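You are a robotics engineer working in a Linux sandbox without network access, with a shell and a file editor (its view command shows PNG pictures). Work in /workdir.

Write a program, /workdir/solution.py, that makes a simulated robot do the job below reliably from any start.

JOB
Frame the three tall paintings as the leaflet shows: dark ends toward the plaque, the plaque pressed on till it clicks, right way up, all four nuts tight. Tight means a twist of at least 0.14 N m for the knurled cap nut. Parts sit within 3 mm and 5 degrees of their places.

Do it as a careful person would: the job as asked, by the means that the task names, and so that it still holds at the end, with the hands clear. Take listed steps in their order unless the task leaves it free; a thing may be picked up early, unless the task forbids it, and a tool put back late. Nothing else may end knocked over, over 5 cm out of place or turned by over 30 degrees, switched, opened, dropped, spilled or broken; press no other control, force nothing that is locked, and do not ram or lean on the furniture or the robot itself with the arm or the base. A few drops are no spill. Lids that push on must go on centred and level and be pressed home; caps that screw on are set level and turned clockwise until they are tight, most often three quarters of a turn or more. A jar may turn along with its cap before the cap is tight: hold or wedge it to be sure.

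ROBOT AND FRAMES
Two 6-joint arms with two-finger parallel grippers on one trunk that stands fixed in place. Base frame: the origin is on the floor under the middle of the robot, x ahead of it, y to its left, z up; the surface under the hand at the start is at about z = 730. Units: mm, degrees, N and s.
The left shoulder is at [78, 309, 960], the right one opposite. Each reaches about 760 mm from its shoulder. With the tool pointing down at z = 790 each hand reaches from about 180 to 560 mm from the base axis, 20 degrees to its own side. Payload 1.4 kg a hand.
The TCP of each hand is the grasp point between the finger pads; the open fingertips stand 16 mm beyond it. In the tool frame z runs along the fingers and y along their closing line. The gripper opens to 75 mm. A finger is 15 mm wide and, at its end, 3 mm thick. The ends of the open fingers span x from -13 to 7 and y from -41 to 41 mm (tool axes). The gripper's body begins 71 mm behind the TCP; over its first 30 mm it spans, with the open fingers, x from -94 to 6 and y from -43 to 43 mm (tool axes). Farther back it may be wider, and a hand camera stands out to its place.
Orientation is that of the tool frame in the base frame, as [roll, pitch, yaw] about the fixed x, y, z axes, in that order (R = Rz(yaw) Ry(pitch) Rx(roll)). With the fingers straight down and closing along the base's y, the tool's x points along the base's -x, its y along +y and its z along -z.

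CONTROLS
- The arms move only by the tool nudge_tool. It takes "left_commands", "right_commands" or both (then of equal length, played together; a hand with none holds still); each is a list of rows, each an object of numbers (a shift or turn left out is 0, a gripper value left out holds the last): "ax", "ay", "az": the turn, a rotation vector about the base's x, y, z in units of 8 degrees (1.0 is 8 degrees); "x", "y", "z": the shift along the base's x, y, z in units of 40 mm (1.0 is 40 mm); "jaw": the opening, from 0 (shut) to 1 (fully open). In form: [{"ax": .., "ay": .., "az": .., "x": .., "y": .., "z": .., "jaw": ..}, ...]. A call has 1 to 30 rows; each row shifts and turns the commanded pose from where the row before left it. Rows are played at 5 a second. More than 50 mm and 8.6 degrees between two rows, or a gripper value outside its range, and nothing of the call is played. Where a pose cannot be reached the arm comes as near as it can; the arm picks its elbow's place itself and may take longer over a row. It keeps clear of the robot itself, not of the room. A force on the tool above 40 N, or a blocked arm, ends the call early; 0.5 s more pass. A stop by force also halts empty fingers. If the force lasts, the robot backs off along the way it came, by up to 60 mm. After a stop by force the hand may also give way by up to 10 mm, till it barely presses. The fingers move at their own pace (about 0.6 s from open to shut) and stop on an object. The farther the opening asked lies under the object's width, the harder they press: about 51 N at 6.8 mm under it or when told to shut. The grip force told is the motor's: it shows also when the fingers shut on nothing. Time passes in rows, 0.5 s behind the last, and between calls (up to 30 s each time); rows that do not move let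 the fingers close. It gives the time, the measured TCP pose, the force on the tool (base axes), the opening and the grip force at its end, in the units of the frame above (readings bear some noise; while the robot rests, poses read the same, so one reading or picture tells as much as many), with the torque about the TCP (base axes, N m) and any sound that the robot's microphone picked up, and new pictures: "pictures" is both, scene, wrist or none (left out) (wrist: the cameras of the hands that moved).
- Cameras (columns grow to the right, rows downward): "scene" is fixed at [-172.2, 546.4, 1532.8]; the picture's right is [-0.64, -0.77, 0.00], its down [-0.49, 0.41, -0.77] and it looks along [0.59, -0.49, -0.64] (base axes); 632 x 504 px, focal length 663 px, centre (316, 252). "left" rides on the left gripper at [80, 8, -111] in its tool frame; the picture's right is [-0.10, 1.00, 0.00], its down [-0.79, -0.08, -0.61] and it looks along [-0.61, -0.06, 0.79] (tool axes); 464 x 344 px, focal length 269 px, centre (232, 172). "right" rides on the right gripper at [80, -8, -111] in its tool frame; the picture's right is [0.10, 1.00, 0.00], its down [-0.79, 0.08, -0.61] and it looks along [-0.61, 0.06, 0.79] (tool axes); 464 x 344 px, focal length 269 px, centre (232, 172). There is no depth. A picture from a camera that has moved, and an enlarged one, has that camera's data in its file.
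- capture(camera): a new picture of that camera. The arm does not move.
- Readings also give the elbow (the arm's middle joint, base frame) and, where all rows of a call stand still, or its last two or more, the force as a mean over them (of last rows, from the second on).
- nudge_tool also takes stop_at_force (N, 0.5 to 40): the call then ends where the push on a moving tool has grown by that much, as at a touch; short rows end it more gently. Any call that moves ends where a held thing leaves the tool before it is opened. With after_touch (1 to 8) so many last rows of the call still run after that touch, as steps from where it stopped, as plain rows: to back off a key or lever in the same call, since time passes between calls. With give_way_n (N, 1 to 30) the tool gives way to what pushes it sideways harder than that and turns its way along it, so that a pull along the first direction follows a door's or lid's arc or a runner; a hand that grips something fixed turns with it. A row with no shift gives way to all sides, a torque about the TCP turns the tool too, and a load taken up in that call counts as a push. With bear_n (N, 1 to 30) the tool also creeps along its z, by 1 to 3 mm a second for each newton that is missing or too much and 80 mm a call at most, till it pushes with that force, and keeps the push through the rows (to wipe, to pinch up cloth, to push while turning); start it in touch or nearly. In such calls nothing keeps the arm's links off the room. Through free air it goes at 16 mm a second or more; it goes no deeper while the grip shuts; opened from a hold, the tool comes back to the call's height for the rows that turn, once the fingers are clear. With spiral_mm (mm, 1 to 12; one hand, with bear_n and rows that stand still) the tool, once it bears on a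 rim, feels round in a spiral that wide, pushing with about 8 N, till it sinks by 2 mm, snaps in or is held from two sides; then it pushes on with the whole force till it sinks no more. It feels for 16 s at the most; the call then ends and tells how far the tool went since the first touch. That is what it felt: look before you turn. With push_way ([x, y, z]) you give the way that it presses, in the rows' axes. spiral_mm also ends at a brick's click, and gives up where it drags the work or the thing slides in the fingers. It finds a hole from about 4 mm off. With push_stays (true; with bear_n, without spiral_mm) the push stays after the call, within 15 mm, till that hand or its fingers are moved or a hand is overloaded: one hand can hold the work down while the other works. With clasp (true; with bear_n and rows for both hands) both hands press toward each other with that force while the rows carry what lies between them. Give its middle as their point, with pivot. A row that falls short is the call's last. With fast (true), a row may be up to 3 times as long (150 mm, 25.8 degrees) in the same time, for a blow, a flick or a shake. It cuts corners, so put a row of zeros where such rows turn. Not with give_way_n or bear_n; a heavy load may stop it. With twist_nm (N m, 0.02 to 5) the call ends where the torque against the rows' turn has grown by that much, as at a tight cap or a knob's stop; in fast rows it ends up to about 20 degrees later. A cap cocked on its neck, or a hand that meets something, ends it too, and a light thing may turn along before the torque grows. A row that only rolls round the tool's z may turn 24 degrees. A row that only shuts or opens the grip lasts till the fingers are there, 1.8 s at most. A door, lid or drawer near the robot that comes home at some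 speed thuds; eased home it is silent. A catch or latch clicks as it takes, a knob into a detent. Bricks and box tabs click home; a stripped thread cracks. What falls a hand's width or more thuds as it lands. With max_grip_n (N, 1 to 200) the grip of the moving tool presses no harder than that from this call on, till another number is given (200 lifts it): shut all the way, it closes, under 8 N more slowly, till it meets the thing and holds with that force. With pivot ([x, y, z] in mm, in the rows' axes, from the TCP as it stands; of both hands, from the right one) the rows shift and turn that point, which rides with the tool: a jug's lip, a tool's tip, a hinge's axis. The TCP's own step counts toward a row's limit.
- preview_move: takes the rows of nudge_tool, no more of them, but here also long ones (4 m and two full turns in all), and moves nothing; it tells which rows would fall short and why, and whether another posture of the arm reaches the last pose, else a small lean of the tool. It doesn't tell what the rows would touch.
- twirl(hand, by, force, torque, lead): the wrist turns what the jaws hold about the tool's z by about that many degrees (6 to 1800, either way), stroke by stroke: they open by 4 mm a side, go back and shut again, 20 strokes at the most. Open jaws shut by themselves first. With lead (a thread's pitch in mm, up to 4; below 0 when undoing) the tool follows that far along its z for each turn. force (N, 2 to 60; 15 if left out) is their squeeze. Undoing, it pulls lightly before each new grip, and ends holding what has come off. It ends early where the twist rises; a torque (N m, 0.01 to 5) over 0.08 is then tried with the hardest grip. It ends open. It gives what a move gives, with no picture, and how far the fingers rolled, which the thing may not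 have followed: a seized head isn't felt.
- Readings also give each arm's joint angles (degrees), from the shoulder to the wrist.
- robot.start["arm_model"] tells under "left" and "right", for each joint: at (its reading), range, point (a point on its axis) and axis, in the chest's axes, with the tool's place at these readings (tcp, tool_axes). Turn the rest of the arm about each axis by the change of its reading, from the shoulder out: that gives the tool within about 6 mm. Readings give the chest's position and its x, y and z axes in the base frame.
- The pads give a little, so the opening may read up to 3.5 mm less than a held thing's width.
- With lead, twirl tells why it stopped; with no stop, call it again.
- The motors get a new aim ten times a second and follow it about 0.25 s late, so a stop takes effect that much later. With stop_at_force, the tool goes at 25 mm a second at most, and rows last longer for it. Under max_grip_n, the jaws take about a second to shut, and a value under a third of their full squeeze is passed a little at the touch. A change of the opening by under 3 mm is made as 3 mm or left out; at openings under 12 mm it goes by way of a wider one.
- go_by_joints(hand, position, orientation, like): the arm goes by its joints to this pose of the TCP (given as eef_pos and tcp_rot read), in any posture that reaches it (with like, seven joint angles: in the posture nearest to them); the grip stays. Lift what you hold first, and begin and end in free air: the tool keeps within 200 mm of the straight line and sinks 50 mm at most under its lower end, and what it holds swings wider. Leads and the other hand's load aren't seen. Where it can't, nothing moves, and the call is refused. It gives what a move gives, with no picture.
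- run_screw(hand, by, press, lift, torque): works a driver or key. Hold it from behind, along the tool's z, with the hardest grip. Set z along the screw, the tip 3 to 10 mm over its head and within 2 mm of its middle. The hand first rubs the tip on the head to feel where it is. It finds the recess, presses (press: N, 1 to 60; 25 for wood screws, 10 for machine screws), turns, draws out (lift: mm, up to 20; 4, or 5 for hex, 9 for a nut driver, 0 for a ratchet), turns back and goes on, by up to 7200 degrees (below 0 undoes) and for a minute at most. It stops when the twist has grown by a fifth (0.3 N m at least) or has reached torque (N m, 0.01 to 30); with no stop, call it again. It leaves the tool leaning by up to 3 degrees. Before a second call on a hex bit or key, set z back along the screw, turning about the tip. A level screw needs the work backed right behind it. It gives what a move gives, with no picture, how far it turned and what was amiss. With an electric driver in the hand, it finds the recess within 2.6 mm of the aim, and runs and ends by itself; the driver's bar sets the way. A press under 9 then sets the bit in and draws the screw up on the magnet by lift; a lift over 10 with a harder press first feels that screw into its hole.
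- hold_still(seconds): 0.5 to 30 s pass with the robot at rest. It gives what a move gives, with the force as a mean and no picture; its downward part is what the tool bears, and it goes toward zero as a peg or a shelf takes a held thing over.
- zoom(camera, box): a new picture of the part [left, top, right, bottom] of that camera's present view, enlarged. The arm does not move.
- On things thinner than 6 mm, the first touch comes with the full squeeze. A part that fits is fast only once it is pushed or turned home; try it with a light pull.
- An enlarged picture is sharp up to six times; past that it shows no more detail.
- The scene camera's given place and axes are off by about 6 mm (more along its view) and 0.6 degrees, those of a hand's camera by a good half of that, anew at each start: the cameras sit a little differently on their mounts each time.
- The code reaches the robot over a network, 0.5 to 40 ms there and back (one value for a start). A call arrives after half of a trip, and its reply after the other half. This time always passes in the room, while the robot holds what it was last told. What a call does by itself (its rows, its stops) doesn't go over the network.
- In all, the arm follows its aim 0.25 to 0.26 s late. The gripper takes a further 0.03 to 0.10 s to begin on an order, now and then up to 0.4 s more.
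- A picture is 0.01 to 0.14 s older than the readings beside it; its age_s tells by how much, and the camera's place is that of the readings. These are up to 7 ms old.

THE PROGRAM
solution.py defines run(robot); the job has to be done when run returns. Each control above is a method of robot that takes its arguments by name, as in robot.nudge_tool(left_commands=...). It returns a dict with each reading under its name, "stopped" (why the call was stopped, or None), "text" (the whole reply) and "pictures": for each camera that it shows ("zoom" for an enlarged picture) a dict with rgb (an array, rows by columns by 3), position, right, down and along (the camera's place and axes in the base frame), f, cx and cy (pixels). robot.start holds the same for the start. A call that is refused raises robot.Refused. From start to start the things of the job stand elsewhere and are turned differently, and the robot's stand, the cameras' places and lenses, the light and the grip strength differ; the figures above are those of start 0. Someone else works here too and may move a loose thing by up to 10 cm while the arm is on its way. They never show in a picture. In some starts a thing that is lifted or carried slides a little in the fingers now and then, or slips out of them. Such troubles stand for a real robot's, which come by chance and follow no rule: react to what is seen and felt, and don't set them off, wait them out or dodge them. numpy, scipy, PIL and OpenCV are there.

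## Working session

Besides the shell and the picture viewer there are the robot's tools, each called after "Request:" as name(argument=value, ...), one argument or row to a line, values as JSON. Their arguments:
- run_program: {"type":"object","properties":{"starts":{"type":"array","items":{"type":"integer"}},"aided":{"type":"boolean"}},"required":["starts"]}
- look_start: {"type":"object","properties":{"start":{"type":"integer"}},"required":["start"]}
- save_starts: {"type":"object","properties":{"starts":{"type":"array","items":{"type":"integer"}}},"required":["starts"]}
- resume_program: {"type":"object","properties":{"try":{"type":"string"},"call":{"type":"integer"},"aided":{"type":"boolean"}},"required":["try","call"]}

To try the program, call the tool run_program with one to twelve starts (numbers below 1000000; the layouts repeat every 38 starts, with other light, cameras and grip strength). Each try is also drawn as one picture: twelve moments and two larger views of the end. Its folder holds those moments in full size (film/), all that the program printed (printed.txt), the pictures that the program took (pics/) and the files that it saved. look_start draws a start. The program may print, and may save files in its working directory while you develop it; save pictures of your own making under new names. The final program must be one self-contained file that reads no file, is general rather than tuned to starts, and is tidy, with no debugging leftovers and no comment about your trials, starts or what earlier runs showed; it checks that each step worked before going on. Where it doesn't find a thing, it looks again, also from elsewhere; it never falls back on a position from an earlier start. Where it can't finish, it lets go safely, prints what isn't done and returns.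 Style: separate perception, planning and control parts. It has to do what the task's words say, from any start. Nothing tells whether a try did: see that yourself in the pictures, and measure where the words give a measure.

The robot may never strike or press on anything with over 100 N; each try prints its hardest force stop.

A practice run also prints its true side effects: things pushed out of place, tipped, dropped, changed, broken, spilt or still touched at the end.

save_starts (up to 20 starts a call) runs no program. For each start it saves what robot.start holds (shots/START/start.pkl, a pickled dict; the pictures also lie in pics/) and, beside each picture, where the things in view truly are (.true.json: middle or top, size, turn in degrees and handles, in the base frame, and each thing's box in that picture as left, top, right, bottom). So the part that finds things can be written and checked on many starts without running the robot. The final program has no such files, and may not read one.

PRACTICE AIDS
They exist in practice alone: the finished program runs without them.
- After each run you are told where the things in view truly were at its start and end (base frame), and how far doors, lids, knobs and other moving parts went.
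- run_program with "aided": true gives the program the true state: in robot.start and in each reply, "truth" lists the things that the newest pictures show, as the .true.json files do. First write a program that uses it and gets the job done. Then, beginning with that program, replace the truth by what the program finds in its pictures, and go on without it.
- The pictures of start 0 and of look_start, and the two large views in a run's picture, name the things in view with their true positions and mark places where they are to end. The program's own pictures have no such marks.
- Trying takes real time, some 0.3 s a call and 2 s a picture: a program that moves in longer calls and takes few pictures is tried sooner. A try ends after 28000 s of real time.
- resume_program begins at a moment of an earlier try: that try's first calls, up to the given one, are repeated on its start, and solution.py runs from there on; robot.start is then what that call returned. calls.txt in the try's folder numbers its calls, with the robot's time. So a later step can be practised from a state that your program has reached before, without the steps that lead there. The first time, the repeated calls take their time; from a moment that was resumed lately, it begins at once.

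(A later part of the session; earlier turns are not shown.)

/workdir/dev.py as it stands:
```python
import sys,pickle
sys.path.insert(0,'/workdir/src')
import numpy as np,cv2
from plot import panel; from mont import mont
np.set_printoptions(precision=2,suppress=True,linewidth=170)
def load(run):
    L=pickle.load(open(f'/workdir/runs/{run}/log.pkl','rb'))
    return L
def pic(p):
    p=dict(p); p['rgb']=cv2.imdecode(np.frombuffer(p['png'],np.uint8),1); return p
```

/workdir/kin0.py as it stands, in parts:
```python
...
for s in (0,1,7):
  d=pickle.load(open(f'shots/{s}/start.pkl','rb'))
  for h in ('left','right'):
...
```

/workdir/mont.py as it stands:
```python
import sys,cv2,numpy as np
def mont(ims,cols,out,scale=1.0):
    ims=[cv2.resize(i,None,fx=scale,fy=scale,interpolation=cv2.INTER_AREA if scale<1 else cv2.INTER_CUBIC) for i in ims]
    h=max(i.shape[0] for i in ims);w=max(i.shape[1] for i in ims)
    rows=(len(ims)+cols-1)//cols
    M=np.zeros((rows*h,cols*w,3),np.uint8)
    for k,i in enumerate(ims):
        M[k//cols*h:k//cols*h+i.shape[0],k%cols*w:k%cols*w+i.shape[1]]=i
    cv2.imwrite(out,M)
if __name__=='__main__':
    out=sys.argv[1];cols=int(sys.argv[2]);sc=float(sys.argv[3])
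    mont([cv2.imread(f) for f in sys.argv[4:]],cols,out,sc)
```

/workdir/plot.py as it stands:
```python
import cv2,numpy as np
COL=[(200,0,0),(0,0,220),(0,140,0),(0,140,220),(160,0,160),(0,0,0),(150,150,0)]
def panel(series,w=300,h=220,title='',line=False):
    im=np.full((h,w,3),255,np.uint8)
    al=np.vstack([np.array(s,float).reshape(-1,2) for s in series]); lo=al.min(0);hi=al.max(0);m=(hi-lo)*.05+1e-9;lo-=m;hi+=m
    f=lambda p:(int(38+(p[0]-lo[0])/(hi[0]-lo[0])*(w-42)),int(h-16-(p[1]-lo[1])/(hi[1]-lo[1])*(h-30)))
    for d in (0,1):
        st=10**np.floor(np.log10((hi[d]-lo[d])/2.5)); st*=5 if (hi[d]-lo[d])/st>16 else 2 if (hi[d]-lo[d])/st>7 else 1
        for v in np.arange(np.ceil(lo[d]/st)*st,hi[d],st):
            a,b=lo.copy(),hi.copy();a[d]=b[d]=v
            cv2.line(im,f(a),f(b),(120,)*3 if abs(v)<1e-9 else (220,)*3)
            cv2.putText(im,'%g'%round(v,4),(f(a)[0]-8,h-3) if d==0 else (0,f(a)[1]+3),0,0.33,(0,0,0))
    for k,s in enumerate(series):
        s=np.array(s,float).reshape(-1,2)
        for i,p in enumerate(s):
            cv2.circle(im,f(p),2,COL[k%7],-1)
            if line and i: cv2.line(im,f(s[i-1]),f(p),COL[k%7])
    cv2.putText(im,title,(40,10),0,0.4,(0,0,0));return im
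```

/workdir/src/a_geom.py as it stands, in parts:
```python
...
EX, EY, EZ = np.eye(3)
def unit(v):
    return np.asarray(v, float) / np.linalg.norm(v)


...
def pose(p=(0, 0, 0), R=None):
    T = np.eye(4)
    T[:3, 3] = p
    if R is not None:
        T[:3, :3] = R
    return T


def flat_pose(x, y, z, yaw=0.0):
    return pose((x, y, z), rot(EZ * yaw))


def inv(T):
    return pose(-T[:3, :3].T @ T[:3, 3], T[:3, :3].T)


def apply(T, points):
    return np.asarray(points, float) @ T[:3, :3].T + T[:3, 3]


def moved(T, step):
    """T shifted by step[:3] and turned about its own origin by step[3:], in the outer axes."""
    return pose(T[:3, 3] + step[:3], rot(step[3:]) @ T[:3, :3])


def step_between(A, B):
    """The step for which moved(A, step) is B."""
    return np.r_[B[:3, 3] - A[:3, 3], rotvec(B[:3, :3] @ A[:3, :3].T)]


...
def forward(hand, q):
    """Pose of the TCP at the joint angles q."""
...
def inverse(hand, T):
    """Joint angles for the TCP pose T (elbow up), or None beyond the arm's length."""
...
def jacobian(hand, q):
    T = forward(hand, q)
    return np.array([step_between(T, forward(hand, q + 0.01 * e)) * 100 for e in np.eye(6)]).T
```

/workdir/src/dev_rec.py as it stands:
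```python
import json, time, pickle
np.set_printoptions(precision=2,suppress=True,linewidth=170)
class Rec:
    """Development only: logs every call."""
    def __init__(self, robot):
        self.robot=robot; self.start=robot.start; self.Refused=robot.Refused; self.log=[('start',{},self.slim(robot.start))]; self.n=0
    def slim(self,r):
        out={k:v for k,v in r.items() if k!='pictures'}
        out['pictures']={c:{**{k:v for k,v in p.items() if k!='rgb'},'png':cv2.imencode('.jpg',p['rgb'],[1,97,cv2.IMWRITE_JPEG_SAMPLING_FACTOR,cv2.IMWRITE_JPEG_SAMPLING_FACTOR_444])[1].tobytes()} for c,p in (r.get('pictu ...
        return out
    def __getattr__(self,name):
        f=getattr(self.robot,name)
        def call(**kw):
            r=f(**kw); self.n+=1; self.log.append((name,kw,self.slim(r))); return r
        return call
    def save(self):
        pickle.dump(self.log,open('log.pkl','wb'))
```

```bash
cd /workdir; cat > src/b_shapes.py <<'E'

# ======================================================================
# Shapes of the parts. Each part's origin is the middle of its underside, x along its length.
# ======================================================================


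class Shape:
    """Convex solids, which hide what lies behind them, and the edges that show in a picture."""

    def __init__(self, size):
        self.size = np.array(size, float)
        self.normals, self.offsets = np.zeros((0, 8, 3)), np.zeros((0, 8))
        self.points, self.tangents = np.zeros((0, 3)), np.zeros((0, 3))
        self.turned = []

    def solid(self, normals, offsets):
        order = np.arange(8) % len(offsets)
        self.normals = np.concatenate([self.normals, [np.asarray(normals, float)[order]]])
        self.offsets = np.concatenate([self.offsets, [np.asarray(offsets, float)[order]]])

    def box(self, low, high):
        self.solid(np.r_[np.eye(3), -np.eye(3)], np.r_[high, -np.array(low)])

    def line(self, a, b, spacing):
        a, b = np.array(a, float), np.array(b, float)
        n = max(1, round(np.linalg.norm(b - a) / spacing))
        self.points = np.r_[self.points, a + np.outer((np.arange(n) + 0.5) / n, b - a)]
        self.tangents = np.r_[self.tangents, np.tile(unit(b - a), (n, 1))]

    def loop(self, corners, spacing):
        for a, b in zip(corners, np.roll(corners, -1, axis=0)):
            self.line(a, b, spacing)

    def ring(self, x, y, z, radius, n=10):
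        a = np.arange(n) * 2 * np.pi / n
        self.points = np.r_[self.points, np.c_[x + radius * np.cos(a), y + radius * np.sin(a), np.full(n, z)]]
        self.tangents = np.r_[self.tangents, np.c_[-np.sin(a), np.cos(a), np.zeros(n)]]

    def prism(self, outline, width, spacing):
        """Edges of an outline in x and z that is drawn out along y."""
        for y in (-width / 2, width / 2):
            self.loop([(x, y, z) for x, z in outline], spacing)
        for x, z in outline:
            self.line((x, -width / 2, z), (x, width / 2, z), min(spacing, 4))

    def block(self, length, width, height, spacing):
        self.box((-length / 2, -width / 2, 0), (length / 2, width / 2, height))
        self.prism([(-length / 2, 0), (length / 2, 0), (length / 2, height), (-length / 2, height)], width, spacing)

    def post(self, x, y, low, high, radius, levels):
        """An upright cylinder; its two sides show at so many levels."""
        a = np.arange(6) * np.pi / 3
        normals = np.r_[np.c_[np.cos(a), np.sin(a), np.zeros(6)], [EZ, -EZ]]
        self.solid(normals, np.r_[normals[:6] @ (x, y, 0) + 0.87 * radius, high, -low])
        self.turned += [(x, y, low + (high - low) * (i + 0.5) / levels, radius, 0.0) for i in range(levels)]

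    def edges(self, eye):
        """Edge points and their directions as seen from eye (in the shape's frame), hidden ones included."""
        if not self.turned:
            return self.points, self.tangents
        x, y, z, radius, slope = np.array(self.turned).T
        dx, dy = eye[0] - x, eye[1] - y
        c = (radius + slope * (eye[2] - z)) / np.maximum(np.hypot(dx, dy), 1e-6)
        shown = np.abs(c) < 1
        points, tangents = [self.points], [self.tangents]
        for side in (-1, 1):
            a = np.arctan2(dy, dx) + side * np.arccos(np.clip(c, -1, 1))
            points.append(np.c_[x + radius * np.cos(a), y + radius * np.sin(a), z][shown])
            tangents.append(np.c_[slope * np.cos(a), slope * np.sin(a), np.ones(len(a))][shown])
        return np.concatenate(points), np.concatenate(tangents)

    def hides(self, points, eye, grow=-0.25):
        """Which points (in the shape's frame) have one of the solids between them and eye."""
        normals = self.normals.reshape(-1, 3)
        gap = (self.offsets.ravel() + grow - points @ normals.T).reshape(len(points), -1, 8)
        rate = ((eye - points) @ normals.T).reshape(gap.shape)
        rate[np.abs(rate) < 1e-9] = 1e-9
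        t = gap / rate
        enter = np.where(rate < 0, t, 0).max(axis=2)
        leave = np.where(rate > 0, t, 1).min(axis=2)
        return (np.maximum(enter, 0) < leave).any(axis=1)
E
cat > src/c_track.py <<'E'

# ======================================================================
# Perception: fitting a shape's edges to pictures
# ======================================================================


class Picture:
    """One picture. T takes the camera's axes (right, down, along) into the base frame."""

    def __init__(self, data, T=None):
        self.rgb = np.asarray(data['rgb'], np.float32)
        self.f, self.centre = data['f'], np.array([data['cx'], data['cy']]) - 0.5
        self.size = np.array(self.rgb.shape[1::-1])
        self.T = T if T is not None else pose(data['position'], np.array([data[k] for k in ('right', 'down', 'along')]).T)

    def project(self, points):
        c = (points - self.T[:3, 3]) @ self.T[:3, :3]
        return self.centre + self.f * c[..., :2] / np.maximum(c[..., 2:], 1e-3), c[..., 2]

    def contains(self, uv, margin):
        return ((uv >= margin) & (uv <= self.size - 1 - margin)).all(axis=-1)

    def sample(self, uv):
        uv = np.asarray(uv, np.float32)
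        return cv2.remap(self.rgb, uv[..., 0], uv[..., 1], cv2.INTER_LINEAR, borderMode=cv2.BORDER_REPLICATE)


def edge_candidates(picture, uv, normal, reach, keep=4):
    """Offsets (pixels along normal) and strengths of the colour edges near the points uv."""
    steps = np.arange(-reach - 2, reach + 3)
    line = uv[:, None] + steps[:, None] * normal[:, None]
    tangent = (normal @ [[0, 1], [-1, 0]])[:, None]
    strips = [picture.sample(line + k * tangent) for k in (-2, -1, 0, 1, 2)]
    profile = sum(strips) / 5
    across = np.linalg.norm(profile[:, 2:] - profile[:, :-2], axis=2) / 2
    along = np.linalg.norm(strips[4] + strips[3] - strips[1] - strips[0], axis=2)[:, 2:-2] / 6
    before, here, after = across[:, :-2], across[:, 1:-1], across[:, 2:]
    floor = 2.0 + 0.035 * np.linalg.norm(profile, axis=2)[:, 2:-2]
    strength = np.where((here > before) & (here >= after), here ** 2 / (here ** 2 + floor ** 2 + 6 * along ** 2), 0)
    offset = steps[2:-2] + 0.5 * (before - after) / np.minimum(before - 2 * here + after, -1e-6)
    best = np.argsort(-strength, axis=1)[:, :keep]
    return np.take_along_axis(offset, best, 1), np.take_along_axis(strength, best, 1)
E
cat > src/dev_fit.py <<'E'
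def edge_terms(pictures, shape, T, hidden, reach):
    eye = pictures[0].T[:3, 3]
    local_eye = apply(inv(T), eye)
    P, D = shape.edges(local_eye)
    keep = ~shape.hides(P, local_eye)
    P, D = apply(T, P[keep]), D[keep] @ T[:3, :3].T
    keep = ~hidden(P)
    P, D = P[keep], D[keep]
    out = []
    for pic in pictures:
        uv, depth = pic.project(P)
        t = pic.project(P + 0.1 * D)[0] - uv
        length = np.linalg.norm(t, axis=1)
        ok = pic.contains(uv, 3) & (depth > 20) & (length > 0.02 * pic.f / depth)
        if not ok.any(): continue
        n = (t[ok] / length[ok, None]) @ [[0, -1], [1, 0]]
        c = (uv[ok] - pic.centre) / pic.f
        g = np.c_[n, -(n * c).sum(1)] * (pic.f / depth[ok, None]) @ pic.T[:3, :3].T
        J = np.c_[g, np.radians(np.cross(P[ok] - T[:3, 3], g))]
        out.append((J, *edge_candidates(pic, uv[ok], n, reach), P[ok], uv[ok], n))
    return [np.concatenate(a) for a in zip(*out)]

def settle(J, offset, strength, steps, pull, info, widths):
    for width in widths:
        r = offset[None] - (steps @ J.T)[:, :, None]
        w = strength * np.exp(-0.5 * (r / width) ** 2)
        total = w.sum(2)
        weight = 1 / (total + 0.15) / (max(width, 1.0) ** 2 * 2)
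        H = np.einsum('sn,ni,nj->sij', total * weight, J, J, optimize=True) + info
        b = ((w * r).sum(2) * weight) @ J - (steps + pull) @ info
        steps = steps + np.linalg.solve(H, b[..., None])[..., 0]
    r = offset[None] - (steps @ J.T)[:, :, None]
    match = (strength * np.exp(-0.5 * (r / widths[-1]) ** 2)).max(2)
    return steps, match, H

def fit(pictures, shape, T0, cov, hidden, seeds=40, reach=24):
    info = np.linalg.inv(cov)
    rng = np.random.default_rng(0)
    T = T0
    for k, (rc, widths) in enumerate([(reach, (5, 4, 3, 3, 2, 2, 1.5, 1.5)), (6, (2, 1.5, 1, 1)), (4, (1, 1, 1))]):
        J, offset, strength, P, uv, n = edge_terms(pictures[:1] if k < 2 else pictures, shape, T, hidden, rc)
        steps = np.zeros((1, 6))
        if k == 0:
            steps = np.r_[steps, rng.multivariate_normal(np.zeros(6), cov, seeds)]
        pull = step_between(T0, T)
        steps, match, H = settle(J, offset, strength, steps, pull, info, widths)
        score = match.sum(1) - 0.5 * np.einsum('si,ij,sj->s', steps + pull, info, steps + pull)
        b = score.argmax()
        T = moved(T, steps[b])
    return T, np.linalg.inv(H[b]), match[b]

def draw(pic, shape, T, hidden, im, scale, col=(0,255,0)):
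    J, offset, strength, P, uv, n = edge_terms([pic], shape, T, hidden, 3)
    m = (strength*np.exp(-0.5*offset**2)).max(1)
    for u,k in zip(uv,m):
        cv2.circle(im,tuple(((u+0.5)*scale*16-8).astype(int)),20,col if k>0.3 else (0,0,255),-1,cv2.LINE_AA,4)
E
cat > an4.py <<'E'
from dev import *
for f in ('a_geom','b_shapes','c_track','dev_fit'): exec(open(f'src/{f}.py').read())
def board(th=10,px=64,py0=-28,py1=44,ph=10,pr=3,ix=20,iy=-72,ih=5,ir=2.5,ly=-72,lw=30,lh=7,sr=3):
    s=Shape((238,198,44)); s.block(238,198,th,6)
    for x in (-px,0,px):
        for y in (py0,py1): s.post(x,y,th,th+ph-1,pr,3); s.ring(x,y,th+ph,pr-0.6,8)
    for x in (-110,110):
        for y in (-90,90): s.post(x,y,th,43,sr,6); s.ring(x,y,44,sr-.6,6)
    for x in (-ix,ix): s.post(x,iy,th,th+ih,ir,2)
    for g in (-.6,.6): s.loop([(-lw-g,ly-lh-g,th),(lw+g,ly-lh-g,th),(lw+g,ly+lh+g,th),(-lw-g,ly+lh+g,th)],5)
    return s
def handmask(pic,h):
    poly=np.array([(0,240),(150,125),(162,130),(150,255),(292,255),(290,140),(302,136),(464,250),(464,344),(0,344)],np.float32)
    if h=='left': poly[:,0]=464-poly[:,0]
    m=np.zeros((344,464),np.uint8);cv2.fillPoly(m,[poly.astype(int)],1);m=cv2.dilate(m,np.ones((13,13)))
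    def hidden(P):
        uv=pic.project(P)[0].round().astype(int); return m[uv[:,1].clip(0,343),uv[:,0].clip(0,463)]>0
    return hidden
if __name__=='__main__':
    S=board(); out={};ims=[]
    import time;t0=time.time()
    for s in (12,1,20,8):
        L=load(f'007_start{s}');N=pickle.load(open(f'runs/007_start{s}/notes.pkl','rb'))
        B=[t for t in L[0][2]['truth'] if t['name']=='frame back board'][0]
        TB=flat_pose(*B['centre'][:2],730,B['yaw'])
        for n,tag,h,C,M in N:
            if tag!='pic':continue
            p=Picture(pic(L[n][2]['pictures'][h]));hid=handmask(p,h)
            G=np.eye(6);v=TB[:3,3]-M[:3,3];G[:3,3:]=np.radians(np.cross(np.eye(3),v).T)
            cov=G@np.diag([6,6,6,2.5,2.5,2.5])**2@G.T
            T,c,m=fit([p],S,TB,cov,hid,seeds=100,reach=36)
            true=TB@inv(T)@M
            e=step_between(M,true)
            if s==12 : print(s,h,e,len(m),m.mean().round(2),np.sqrt(np.diag(c)))
            out[s,n]=(h,M,true,c,m.mean(),T)
            if s==12 and len(ims)<4:
                im=cv2.resize(p.rgb[...,::-1].astype(np.uint8),None,fx=2,fy=2);draw(p,S,T,hid,im,2);ims.append(im)
    print(time.time()-t0);pickle.dump(out,open('fits.pkl','wb'));mont(ims,2,'v/a.png')
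E
python3 an4.py
```

```text
12 right [-5.11  6.4   7.42 -1.66 -2.28  1.27] 255 0.49 [0.14 0.3  0.38 0.2  0.32 0.17]
12 right [-6.13  7.35 -0.89  0.26 -3.16  1.46] 237 0.63 [0.2  0.18 0.46 0.23 0.37 0.14]
12 right [-0.32 10.77 -2.53 -0.57 -3.22  1.55] 283 0.59 [0.17 0.15 0.27 0.18 0.2  0.1 ]
12 right [ 1.15  1.99  0.08  0.39 -2.52  2.06] 256 0.56 [0.14 0.18 0.23 0.15 0.18 0.1 ]
12 right [-3.57  4.42  5.15  0.61 -2.39  2.49] 222 0.57 [0.13 0.31 0.52 0.21 0.38 0.17]
12 right [ 1.83  6.85 -5.93  0.42 -3.18  1.4 ] 284 0.54 [0.13 0.15 0.28 0.23 0.2  0.09]
12 right [-0.02  9.54 -3.64 -0.55 -2.7   1.25] 275 0.52 [0.11 0.13 0.24 0.15 0.18 0.08]
12 right [-4.73  6.94 -4.64  0.57 -4.5   2.14] 216 0.48 [0.14 0.18 0.23 0.19 0.2  0.12]
12 right [ 0.03  1.66  3.95  1.75 -2.03  1.96] 218 0.56 [0.15 0.33 0.48 0.26 0.42 0.24]
12 right [-4.27  2.66 -4.24 -0.08 -4.91  1.87] 190 0.54 [0.15 0.16 0.4  0.3  0.33 0.12]
12 right [-4.62  5.02 -3.22  0.25 -4.55  1.38] 314 0.42 [0.12 0.15 0.37 0.23 0.2  0.1 ]
12 right [-3.2   6.96  4.31 -1.36 -1.7   1.53] 247 0.5 [0.12 0.24 0.32 0.2  0.26 0.12]
12 right [-6.73  9.56 -0.38 -0.48 -3.71  1.38] 286 0.48 [0.17 0.18 0.3  0.21 0.21 0.11]
12 right [-1.77  4.49  2.87 -0.56 -1.24  2.17] 214 0.47 [0.17 0.32 0.32 0.2  0.32 0.17]
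12 right [-8.87  9.84  1.26 -1.3  -3.78  0.32] 234 0.44 [0.16 0.21 0.29 0.21 0.21 0.1 ]
12 right [-5.33  7.98  7.17 -1.99 -2.29  1.54] 196 0.6 [0.14 0.35 0.48 0.25 0.3  0.21]
12 right [-7.43  9.04  0.84 -0.2  -4.24  1.73] 207 0.58 [0.16 0.14 0.28 0.17 0.3  0.13]
12 right [-0.17 10.85 -4.79 -0.16 -2.97  1.33] 269 0.58 [0.16 0.2  0.36 0.23 0.27 0.1 ]
12 right [ 0.29  9.85 -5.3  -0.01 -2.57  1.79] 337 0.54 [0.12 0.16 0.41 0.26 0.26 0.09]
12 right [-7.03  7.49 -3.04  0.64 -5.33  2.43] 253 0.46 [0.11 0.16 0.31 0.22 0.26 0.1 ]
12 right [ 0.23  1.41 -4.58  0.23 -3.4   2.03] 292 0.51 [0.13 0.15 0.35 0.17 0.27 0.1 ]
12 right [ 2.17  8.69 -2.22 -0.57 -2.71  1.26] 219 0.64 [0.18 0.19 0.26 0.18 0.21 0.1 ]
12 left [-7.82 12.14 -5.51  1.51  0.62 -1.1 ] 309 0.37 [0.16 0.16 0.27 0.18 0.2  0.09]
12 left [  5.1    1.43 -18.47   1.19   0.39   2.11] 155 0.43 [0.35 0.21 0.32 0.19 0.27 0.24]
12 left [-3.64 10.04 -4.09  1.92  1.91  0.31] 253 0.6 [0.17 0.18 0.28 0.19 0.21 0.12]
12 left [-10.45   8.53   3.32  -0.35   2.16  -0.8 ] 263 0.41 [0.16 0.19 0.39 0.23 0.27 0.1 ]
12 left [-0.31 13.76 -6.21  1.78  1.51  0.49] 297 0.55 [0.15 0.14 0.32 0.16 0.25 0.1 ]
12 left [-5.13 10.6  -4.94  0.95  2.55 -0.41] 297 0.55 [0.12 0.14 0.2  0.15 0.16 0.08]
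12 left [-0.18 14.1  -6.17  1.68  2.39  0.42] 283 0.54 [0.11 0.13 0.22 0.14 0.17 0.08]
12 left [-6.2   9.86 -7.26  0.8   2.47 -0.53] 229 0.69 [0.18 0.19 0.27 0.17 0.22 0.11]
12 left [-6.59 10.07 -5.29  1.22  2.04 -0.23] 219 0.64 [0.24 0.16 0.23 0.15 0.18 0.12]
12 left [  6.54   3.56 -17.06   2.08   0.76   1.57] 173 0.43 [0.35 0.24 0.26 0.19 0.22 0.2 ]
12 left [  7.69   6.48 -22.95   1.44   0.37   1.41] 285 0.36 [0.2  0.21 0.27 0.23 0.19 0.14]
12 left [-10.54   4.42   1.16   4.     1.16   2.09] 322 0.48 [0.14 0.17 0.36 0.2  0.24 0.12]
12 left [ 1.33 12.69  0.19  2.51  2.7  -0.1 ] 239 0.53 [0.15 0.23 0.31 0.16 0.31 0.16]
12 left [ 1.1  11.97  1.92  2.19  2.56 -0.43] 298 0.57 [0.17 0.16 0.33 0.17 0.33 0.14]
12 left [-10.81  10.82  -4.99   1.46   1.18  -0.64] 211 0.49 [0.16 0.15 0.25 0.17 0.2  0.17]
12 left [  8.17   0.38 -15.01   2.17   1.08   1.41] 174 0.49 [0.18 0.21 0.23 0.19 0.21 0.2 ]
12 left [-5.68 11.17 -6.59  1.38  1.87  0.23] 244 0.61 [0.18 0.15 0.32 0.22 0.22 0.11]
12 left [-3.42 -0.08  3.24  5.58  1.16  1.55] 225 0.43 [0.19 0.41 0.4  0.27 0.32 0.21]
12 left [ 0.54 10.01 -5.37  1.6   1.96 -0.5 ] 238 0.52 [0.14 0.22 0.24 0.13 0.24 0.15]
12 left [-1.61 10.85 -4.48  1.98 -0.66 -0.1 ] 229 0.52 [0.15 0.18 0.22 0.14 0.2  0.11]
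12 left [-1.12  4.98  4.11  4.11  1.53  0.71] 248 0.44 [0.16 0.31 0.32 0.2  0.33 0.16]
12 left [ -9.95  -6.7  -18.99   3.81  -2.79   2.29] 257 0.4 [0.17 0.2  0.23 0.21 0.17 0.12]
5.185849905014038
```

View /workdir/v/a.png

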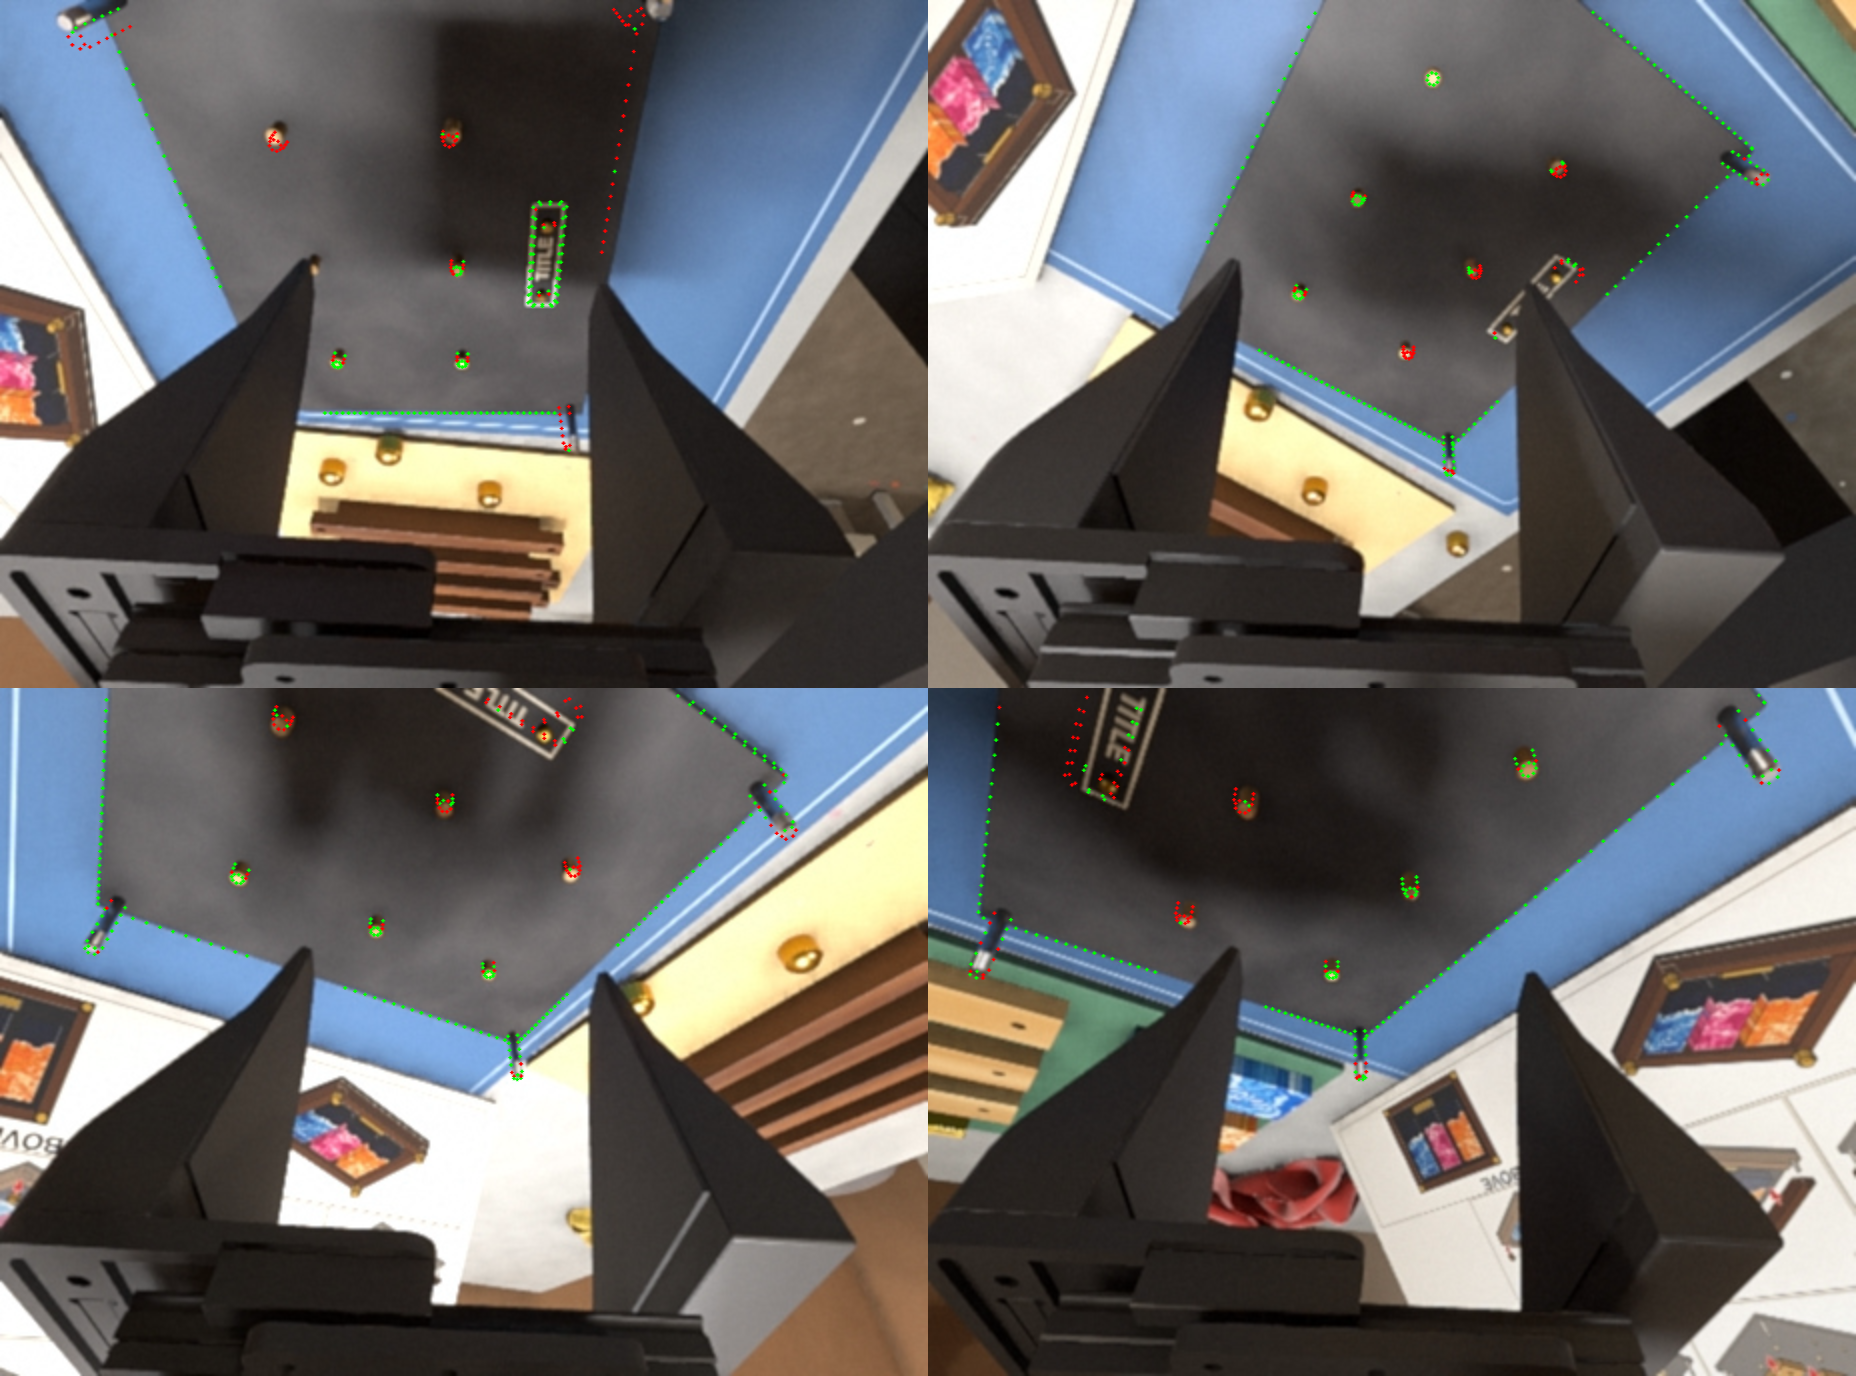

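```bash
cd /workdir; cat > an5.py <<'E'
from an4 import *
fits=pickle.load(open('fits.pkl','rb'))
par=dict(th=10,px=64,py0=-28,py1=44,ph=10,pr=3,ix=20,iy=-72,ih=5,ir=2.5,ly=-72,lw=30,lh=7,sr=3,lt=.6,sh=44,sx=110,sy=90,ptr=2.4)
def board(th,px,py0,py1,ph,pr,ix,iy,ih,ir,ly,lw,lh,sr,lt,sh,sx,sy,ptr):
    s=Shape((238,198,44)); 
    s.box((-119,-99,10-th),(119,99,10));s.prism([(-119,10-th),(119,10-th),(119,10),(-119,10)],198,6);th=10
    for x in (-px,0,px):
        for y in (py0,py1): s.post(x,y,th,th+ph-1,pr,3); s.ring(x,y,th+ph,ptr,8)
    for x in (-sx,sx):
        for y in (-sy,sy): s.post(x,y,th,43,sr,6); s.ring(x,y,sh,sr-.6,6)
    for x in (-ix,ix): s.post(x,iy,th,th+ih,ir,2)
    for g in (-lt,lt):
        c=np.array([(-lw-g,ly-lh-g,th),(lw+g,ly-lh-g,th),(lw+g,ly+lh+g,th),(-lw-g,ly+lh+g,th)])
        for i in range(4): s.line(c[i],c[(i+1)%4],np.linalg.norm(c[i]-c[(i+1)%4])/(3 if i%2 else 10))
    return s
lens={(s,h):np.zeros(4) for s in (12,1,20,8) for h in ('left','right')}
class DP(Picture):
    def project(self,P):
        c=(P-self.T[:3,3])@self.T[:3,:3];x=c[:,:2]/np.maximum(c[:,2:],1e-3);r2=np.minimum((x*x).sum(1)[:,None],2)
        k=lens[self.key]
        return self.centre+k[2:]*100+self.f*x*(1+k[0]+k[1]*r2),c[:,2]
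data=[]
for s in (12,1,20,8):
    L=load(f'007_start{s}')
    for (ss,n),(h,M,true,c,m,T) in fits.items():
        if ss==s:
            p=DP(pic(L[n][2]['pictures'][h]));p.key=(s,h);data.append([p,T,handmask(p,h),M,n])
names=list(par);keys=list(lens);NP=len(names)+4*len(keys)
for it in range(14):
    S=board(**par);Sd=[board(**{**par,k:par[k]+.01}) for k in names]
    H=np.eye(NP)*1.0;b=np.zeros(NP);ms=[];width=3 if it<3 else 2 if it<6 else 1
    for d in data:
        p,T,hid,M,n=d
        if it>2:
            T,c,m=fit([p],S,T,np.diag([2,2,2,1,1,1.])**2,hid,seeds=20 if it in(3,6,9) else 0,reach=12);d[1]=T
        eye=apply(inv(T),p.T[:3,3]);P,D=S.edges(eye);W=apply(T,P);uv=p.project(W)[0]
        ok=~S.hides(P,eye)&~hid(W)&p.contains(uv,3)
        t=p.project(apply(T,P+.1*D))[0]-uv;nn=t/np.linalg.norm(t,axis=1)[:,None]@[[0,-1],[1,0]]
        off,st=edge_candidates(p,uv[ok],nn[ok],8);w=st*np.exp(-.5*(off/width)**2);tot=w.sum(1);r=(w*off).sum(1)/(tot+1e-9);wt=tot/(tot+.15)
        ms.append((st*np.exp(-.5*off**2)).max(1).mean())
        f=lambda W2:((p.project(W2)[0]-uv)*nn).sum(1)[ok]
        Jp=np.array([f(apply(moved(T,e*.01),P))*100 for e in np.eye(6)]).T
        Jg=np.zeros((ok.sum(),NP))
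        for i,s2 in enumerate(Sd):
            P2=s2.edges(eye)[0]
            if len(P2)==len(P):Jg[:,i]=f(apply(T,P2))*100
        o=len(names)+4*keys.index(p.key)
        for i in range(4):
            lens[p.key][i]+=1e-4;Jg[:,o+i]=f(W)*1e4;lens[p.key][i]-=1e-4
        A=Jp.T@(Jp*wt[:,None])+np.eye(6)*.01;Bm=Jp.T@(Jg*wt[:,None]);Ai=np.linalg.inv(A)
        H+=Jg.T@(Jg*wt[:,None])-Bm.T@Ai@Bm;b+=Jg.T@(wt*r)-Bm.T@Ai@Jp.T@(wt*r)
        d.append((Ai,Bm,Jp.T@(wt*r)))
    x=np.linalg.solve(H,b)
    for d in data:
        Ai,Bm,g=d.pop();d[1]=moved(d[1],Ai@(g-Bm@x))
    for i,k in enumerate(names):par[k]+=x[i]
    for i,k in enumerate(keys):lens[k]+=x[len(names)+4*i:][:4]
    print(it,np.mean(ms).round(3))
print({k:round(float(v),2) for k,v in par.items()})
for k in keys:print(k,lens[k]*100)
pickle.dump([(d[0].key,d[4],d[3],d[1],m) for d,m in zip(data,ms)],open('fits2.pkl','wb'))
E
python3 an5.py
```

```text
0 0.535
1 0.55
2 0.549
3 0.618
4 0.661
5 0.673
6 0.682
7 0.736
8 0.747
9 0.751
10 0.753
11 0.755
12 0.756
13 0.757
{'th': 0.01, 'px': 64.12, 'py0': -25.09, 'py1': 45.07, 'ph': 9.53, 'pr': 2.78, 'ix': 20.36, 'iy': -70.14, 'ih': 5.0, 'ir': 1.89, 'ly': -66.59, 'lw': 29.26, 'lh': 6.55, 'sr': 2.61, 'lt': 0.0, 'sh': 43.26, 'sx': 110.03, 'sy': 90.01, 'ptr': 2.73}
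(12, 'left') [-0.56  0.19 -0.41 -1.3 ]
(12, 'right') [-0.12 -0.12  0.14  0.65]
(1, 'left') [-0.16 -0.07  0.09  0.36]
(1, 'right') [-0.61  0.18  0.19 -1.57]
(20, 'left') [-0.49  0.81  0.67 -2.98]
(20, 'right') [-0.46  0.14 -0.12 -0.41]
(8, 'left') [-0.1   0.14  0.22  0.08]
(8, 'right') [-0.42  0.29  0.14 -1.59]
```

```bash
cd /workdir; cat > an6.py <<'E'
from an4 import *
from scipy.optimize import least_squares
F=pickle.load(open('fits2.pkl','rb'))
def board2():
    s=Shape((238,198,44)); s.block(238,198,10,6)
    for x in (-64,0,64):
        for y in (-25,45): s.post(x,y,10,19,3,3); s.ring(x,y,19.6,2.7,8)
    for x in (-110,110):
        for y in (-90,90): s.post(x,y,10,43,2.7,6); s.ring(x,y,43.4,2.4,6)
    for x in (-20,20): s.post(x,-70,10,15,2,2)
    return s
S=board2()
def grav(h,q):
    # torque-like terms: horizontal levers of a few point masses about each joint
    T=forward(h,q);J=jacobian(h,q)
    c=apply(T,[-35,0,-110])-T[:3,3]
    return -(J[2]*57.3+np.cross(J[3:].T,c)[:,2])/100
out=[]
for s in (12,1,20,8):
    L=load(f'007_start{s}');N=pickle.load(open(f'runs/007_start{s}/notes.pkl','rb'))
    B=[t for t in L[0][2]['truth'] if t['name']=='frame back board'][0]
    for h in ('right','left'):
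        D=[]
        for key,n,M,T,m in F:
            if key!=(s,h):continue
            p=Picture(pic(L[n][2]['pictures'][h]))
            T,c,m=fit([p],S,T,np.diag([2,2,2,1,1,1.])**2,handmask(p,h),seeds=30,reach=12)
            C=[x for x in N if x[0]==n][0][3]
            q=inverse(h,M)
            if m.mean()>.6:D.append((q,inv(T)@M,np.sign(inverse(h,C)-q),grav(h,q),c,T,M))
        out.append((s,h,B,D))
pickle.dump(out,open('cal.pkl','wb'))
for s,h,B,D in out:
    for use in ((1,0,0),(1,1,0),(1,0,1),(1,1,1)):
        def res(x,raw=False):
            TB=flat_pose(B['centre'][0]+x[0],B['centre'][1]+x[1],730,B['yaw']+x[2]);R=[]
            for q,X,sg,g,c,T,M in D:
                Tt=forward(h,q+x[3:9]+use[1]*x[9:15]*g+use[2]*x[15:21]*sg)@moved(np.eye(4),x[21:27])
                e=step_between(Tt,TB@X)
                R.append(e if raw else e/[.5,.5,.5,.2,.2,.2])
            if raw:return np.array(R)
            return np.r_[np.ravel(R),x/np.r_[.4,.4,.4,[3]*6,[2]*6,[1]*6,3,3,3,.4,.4,.4]]
        x=least_squares(res,np.zeros(27),loss='soft_l1').x
        print(s,h,len(D),use,'rms',res(x,True).std(0), *(('\n  off',x[3:9],'grav',x[9:15],'back',x[15:21],'mount',x[21:]) if use==(1,1,1) else ()))
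E
python3 an6.py
```

```text
12 right 22 (1, 0, 0) rms [0.71 1.07 0.66 0.37 0.28 0.19]
12 right 22 (1, 1, 0) rms [0.69 1.01 0.43 0.34 0.28 0.19]
12 right 22 (1, 0, 1) rms [0.51 0.67 0.43 0.38 0.25 0.09]
12 right 22 (1, 1, 1) rms [0.51 0.67 0.33 0.37 0.26 0.1 ] 
  off [ 1.02 -2.86  2.23 -2.49 -1.34  1.56] grav [-0.    0.43 -0.39  1.03  1.33 -0.01] back [-0.14 -0.04 -0.01 -0.03 -0.1  -0.05] mount [-3.27  2.38  5.32 -0.1   0.07 -0.05]
12 left 17 (1, 0, 0) rms [0.95 0.97 0.81 0.11 0.12 0.18]
12 left 17 (1, 1, 0) rms [0.94 1.01 0.8  0.09 0.11 0.18]
12 left 17 (1, 0, 1) rms [0.39 0.48 0.23 0.08 0.09 0.1 ]
12 left 17 (1, 1, 1) rms [0.39 0.48 0.23 0.07 0.07 0.1 ] 
  off [ 0.96  1.26 -1.15  1.97 -0.77 -0.24] grav [ 0.    0.06  0.    0.48  0.41 -0.15] back [-0.17 -0.11 -0.03 -0.05 -0.11 -0.04] mount [ 1.53  3.32 -4.01  0.1   0.3  -0.03]
1 right 22 (1, 0, 0) rms [0.84 1.04 0.72 0.16 0.15 0.23]
1 right 22 (1, 1, 0) rms [0.81 1.   0.57 0.13 0.12 0.23]
1 right 22 (1, 0, 1) rms [0.47 0.32 0.44 0.12 0.13 0.12]
1 right 22 (1, 1, 1) rms [0.43 0.42 0.36 0.11 0.1  0.12] 
  off [ 0.34 -1.9   2.16 -1.51 -0.78 -1.12] grav [ 0.    0.3  -0.4   1.04  0.47  0.06] back [-0.16 -0.07 -0.03 -0.06 -0.1  -0.06] mount [-0.98  2.1  -0.39 -0.17 -0.1  -0.  ]
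1 left 22 (1, 0, 0) rms [0.84 0.88 0.55 0.15 0.17 0.25]
1 left 22 (1, 1, 0) rms [0.75 0.86 0.44 0.1  0.11 0.25]
1 left 22 (1, 0, 1) rms [0.6  0.48 0.35 0.11 0.14 0.11]
1 left 22 (1, 1, 1) rms [0.41 0.43 0.32 0.08 0.08 0.11] 
  off [ 0.68  0.29 -0.11  0.55 -0.6   0.62] grav [-0.    0.05 -0.03  1.01  0.26  0.21] back [-0.16 -0.06 -0.01 -0.06 -0.1  -0.09] mount [ 0.35 -0.14  3.64  0.06 -0.21 -0.01]
20 right 21 (1, 0, 0) rms [0.75 0.99 0.58 0.13 0.21 0.21]
20 right 21 (1, 1, 0) rms [0.65 0.92 0.54 0.13 0.16 0.21]
20 right 21 (1, 0, 1) rms [0.46 0.26 0.46 0.11 0.17 0.08]
20 right 21 (1, 1, 1) rms [0.42 0.27 0.43 0.1  0.13 0.08] 
  off [ 0.69 -1.05  1.38 -0.83 -1.58  1.16] grav [ 0.    0.18 -0.33  0.97  0.69  0.  ] back [-0.16 -0.04  0.02 -0.03 -0.07 -0.12] mount [ 1.91  1.71 -1.26  0.04 -0.29 -0.04]
20 left 15 (1, 0, 0) rms [1.07 1.25 0.8  0.34 0.16 0.22]
20 left 15 (1, 1, 0) rms [0.96 1.31 0.79 0.3  0.12 0.22]
20 left 15 (1, 0, 1) rms [0.55 0.58 0.53 0.3  0.09 0.12]
20 left 15 (1, 1, 1) rms [0.47 0.57 0.47 0.29 0.08 0.12] 
  off [ 0.61 -1.11  0.78  0.21 -0.98  0.79] grav [-0.    0.21 -0.06  0.68  0.76  0.37] back [-0.19 -0.07  0.02 -0.02 -0.1  -0.05] mount [ 2.79 -2.62 -0.57  0.04 -0.25  0.01]
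8 right 22 (1, 0, 0) rms [0.68 0.73 0.8  0.14 0.19 0.22]
8 right 22 (1, 1, 0) rms [0.73 0.72 0.61 0.13 0.14 0.22]
8 right 22 (1, 0, 1) rms [0.5  0.58 0.74 0.13 0.15 0.08]
8 right 22 (1, 1, 1) rms [0.56 0.57 0.47 0.13 0.12 0.09] 
  off [ 0.7  -3.92  3.7  -2.94 -0.94 -0.64] grav [ 0.    0.59 -0.86  1.4   0.86 -0.05] back [-0.12 -0.06 -0.02  0.01 -0.11 -0.17] mount [1.73 0.21 4.38 0.05 0.14 0.01]
8 left 20 (1, 0, 0) rms [1.04 1.11 0.67 0.15 0.23 0.25]
8 left 20 (1, 1, 0) rms [0.98 1.05 0.65 0.12 0.21 0.25]
8 left 20 (1, 0, 1) rms [0.5  0.72 0.38 0.09 0.17 0.11]
8 left 20 (1, 1, 1) rms [0.41 0.63 0.38 0.1  0.15 0.1 ] 
  off [ 0.78  0.7  -1.11  1.26 -0.18  1.54] grav [-0.    0.    0.27  0.89 -0.23  0.11] back [-0.18 -0.08 -0.01 -0.09 -0.11 -0.1 ] mount [-1.33 -2.88 -0.25  0.26 -0.06  0.  ]
```

```bash
cd /workdir
cat > an7.py <<'E'
from an4 import *
ims=[]
for s in (14,30,19,29):
    d=pickle.load(open(f'shots/{s}/start.pkl','rb'));p=Picture(d['pictures']['scene'])
    X,Y=np.meshgrid(np.arange(950,180,-1.35),np.arange(620,-640,-1.35),indexing='ij')
    uv=p.project(np.stack([X,Y,np.full_like(X,731)],-1))[0]
    im=np.ascontiguousarray(p.sample(uv)[...,::-1].astype(np.uint8));im[~p.contains(uv,0)]=0
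    for x in range(200,950,100):
        r=int((950-x)/1.35);im[r,::3]=(0,255,0);cv2.putText(im,str(x),(0,r),0,.45,(0,255,255))
    for y in range(-600,620,100):
        c=int((620-y)/1.35);im[::3,c]=(0,255,0);cv2.putText(im,str(y),(c,12),0,.45,(0,255,255))
    ims.append(im)
mont(ims,2,'v/a.png')
E
python3 an7.py
```

```text
(no output)
```

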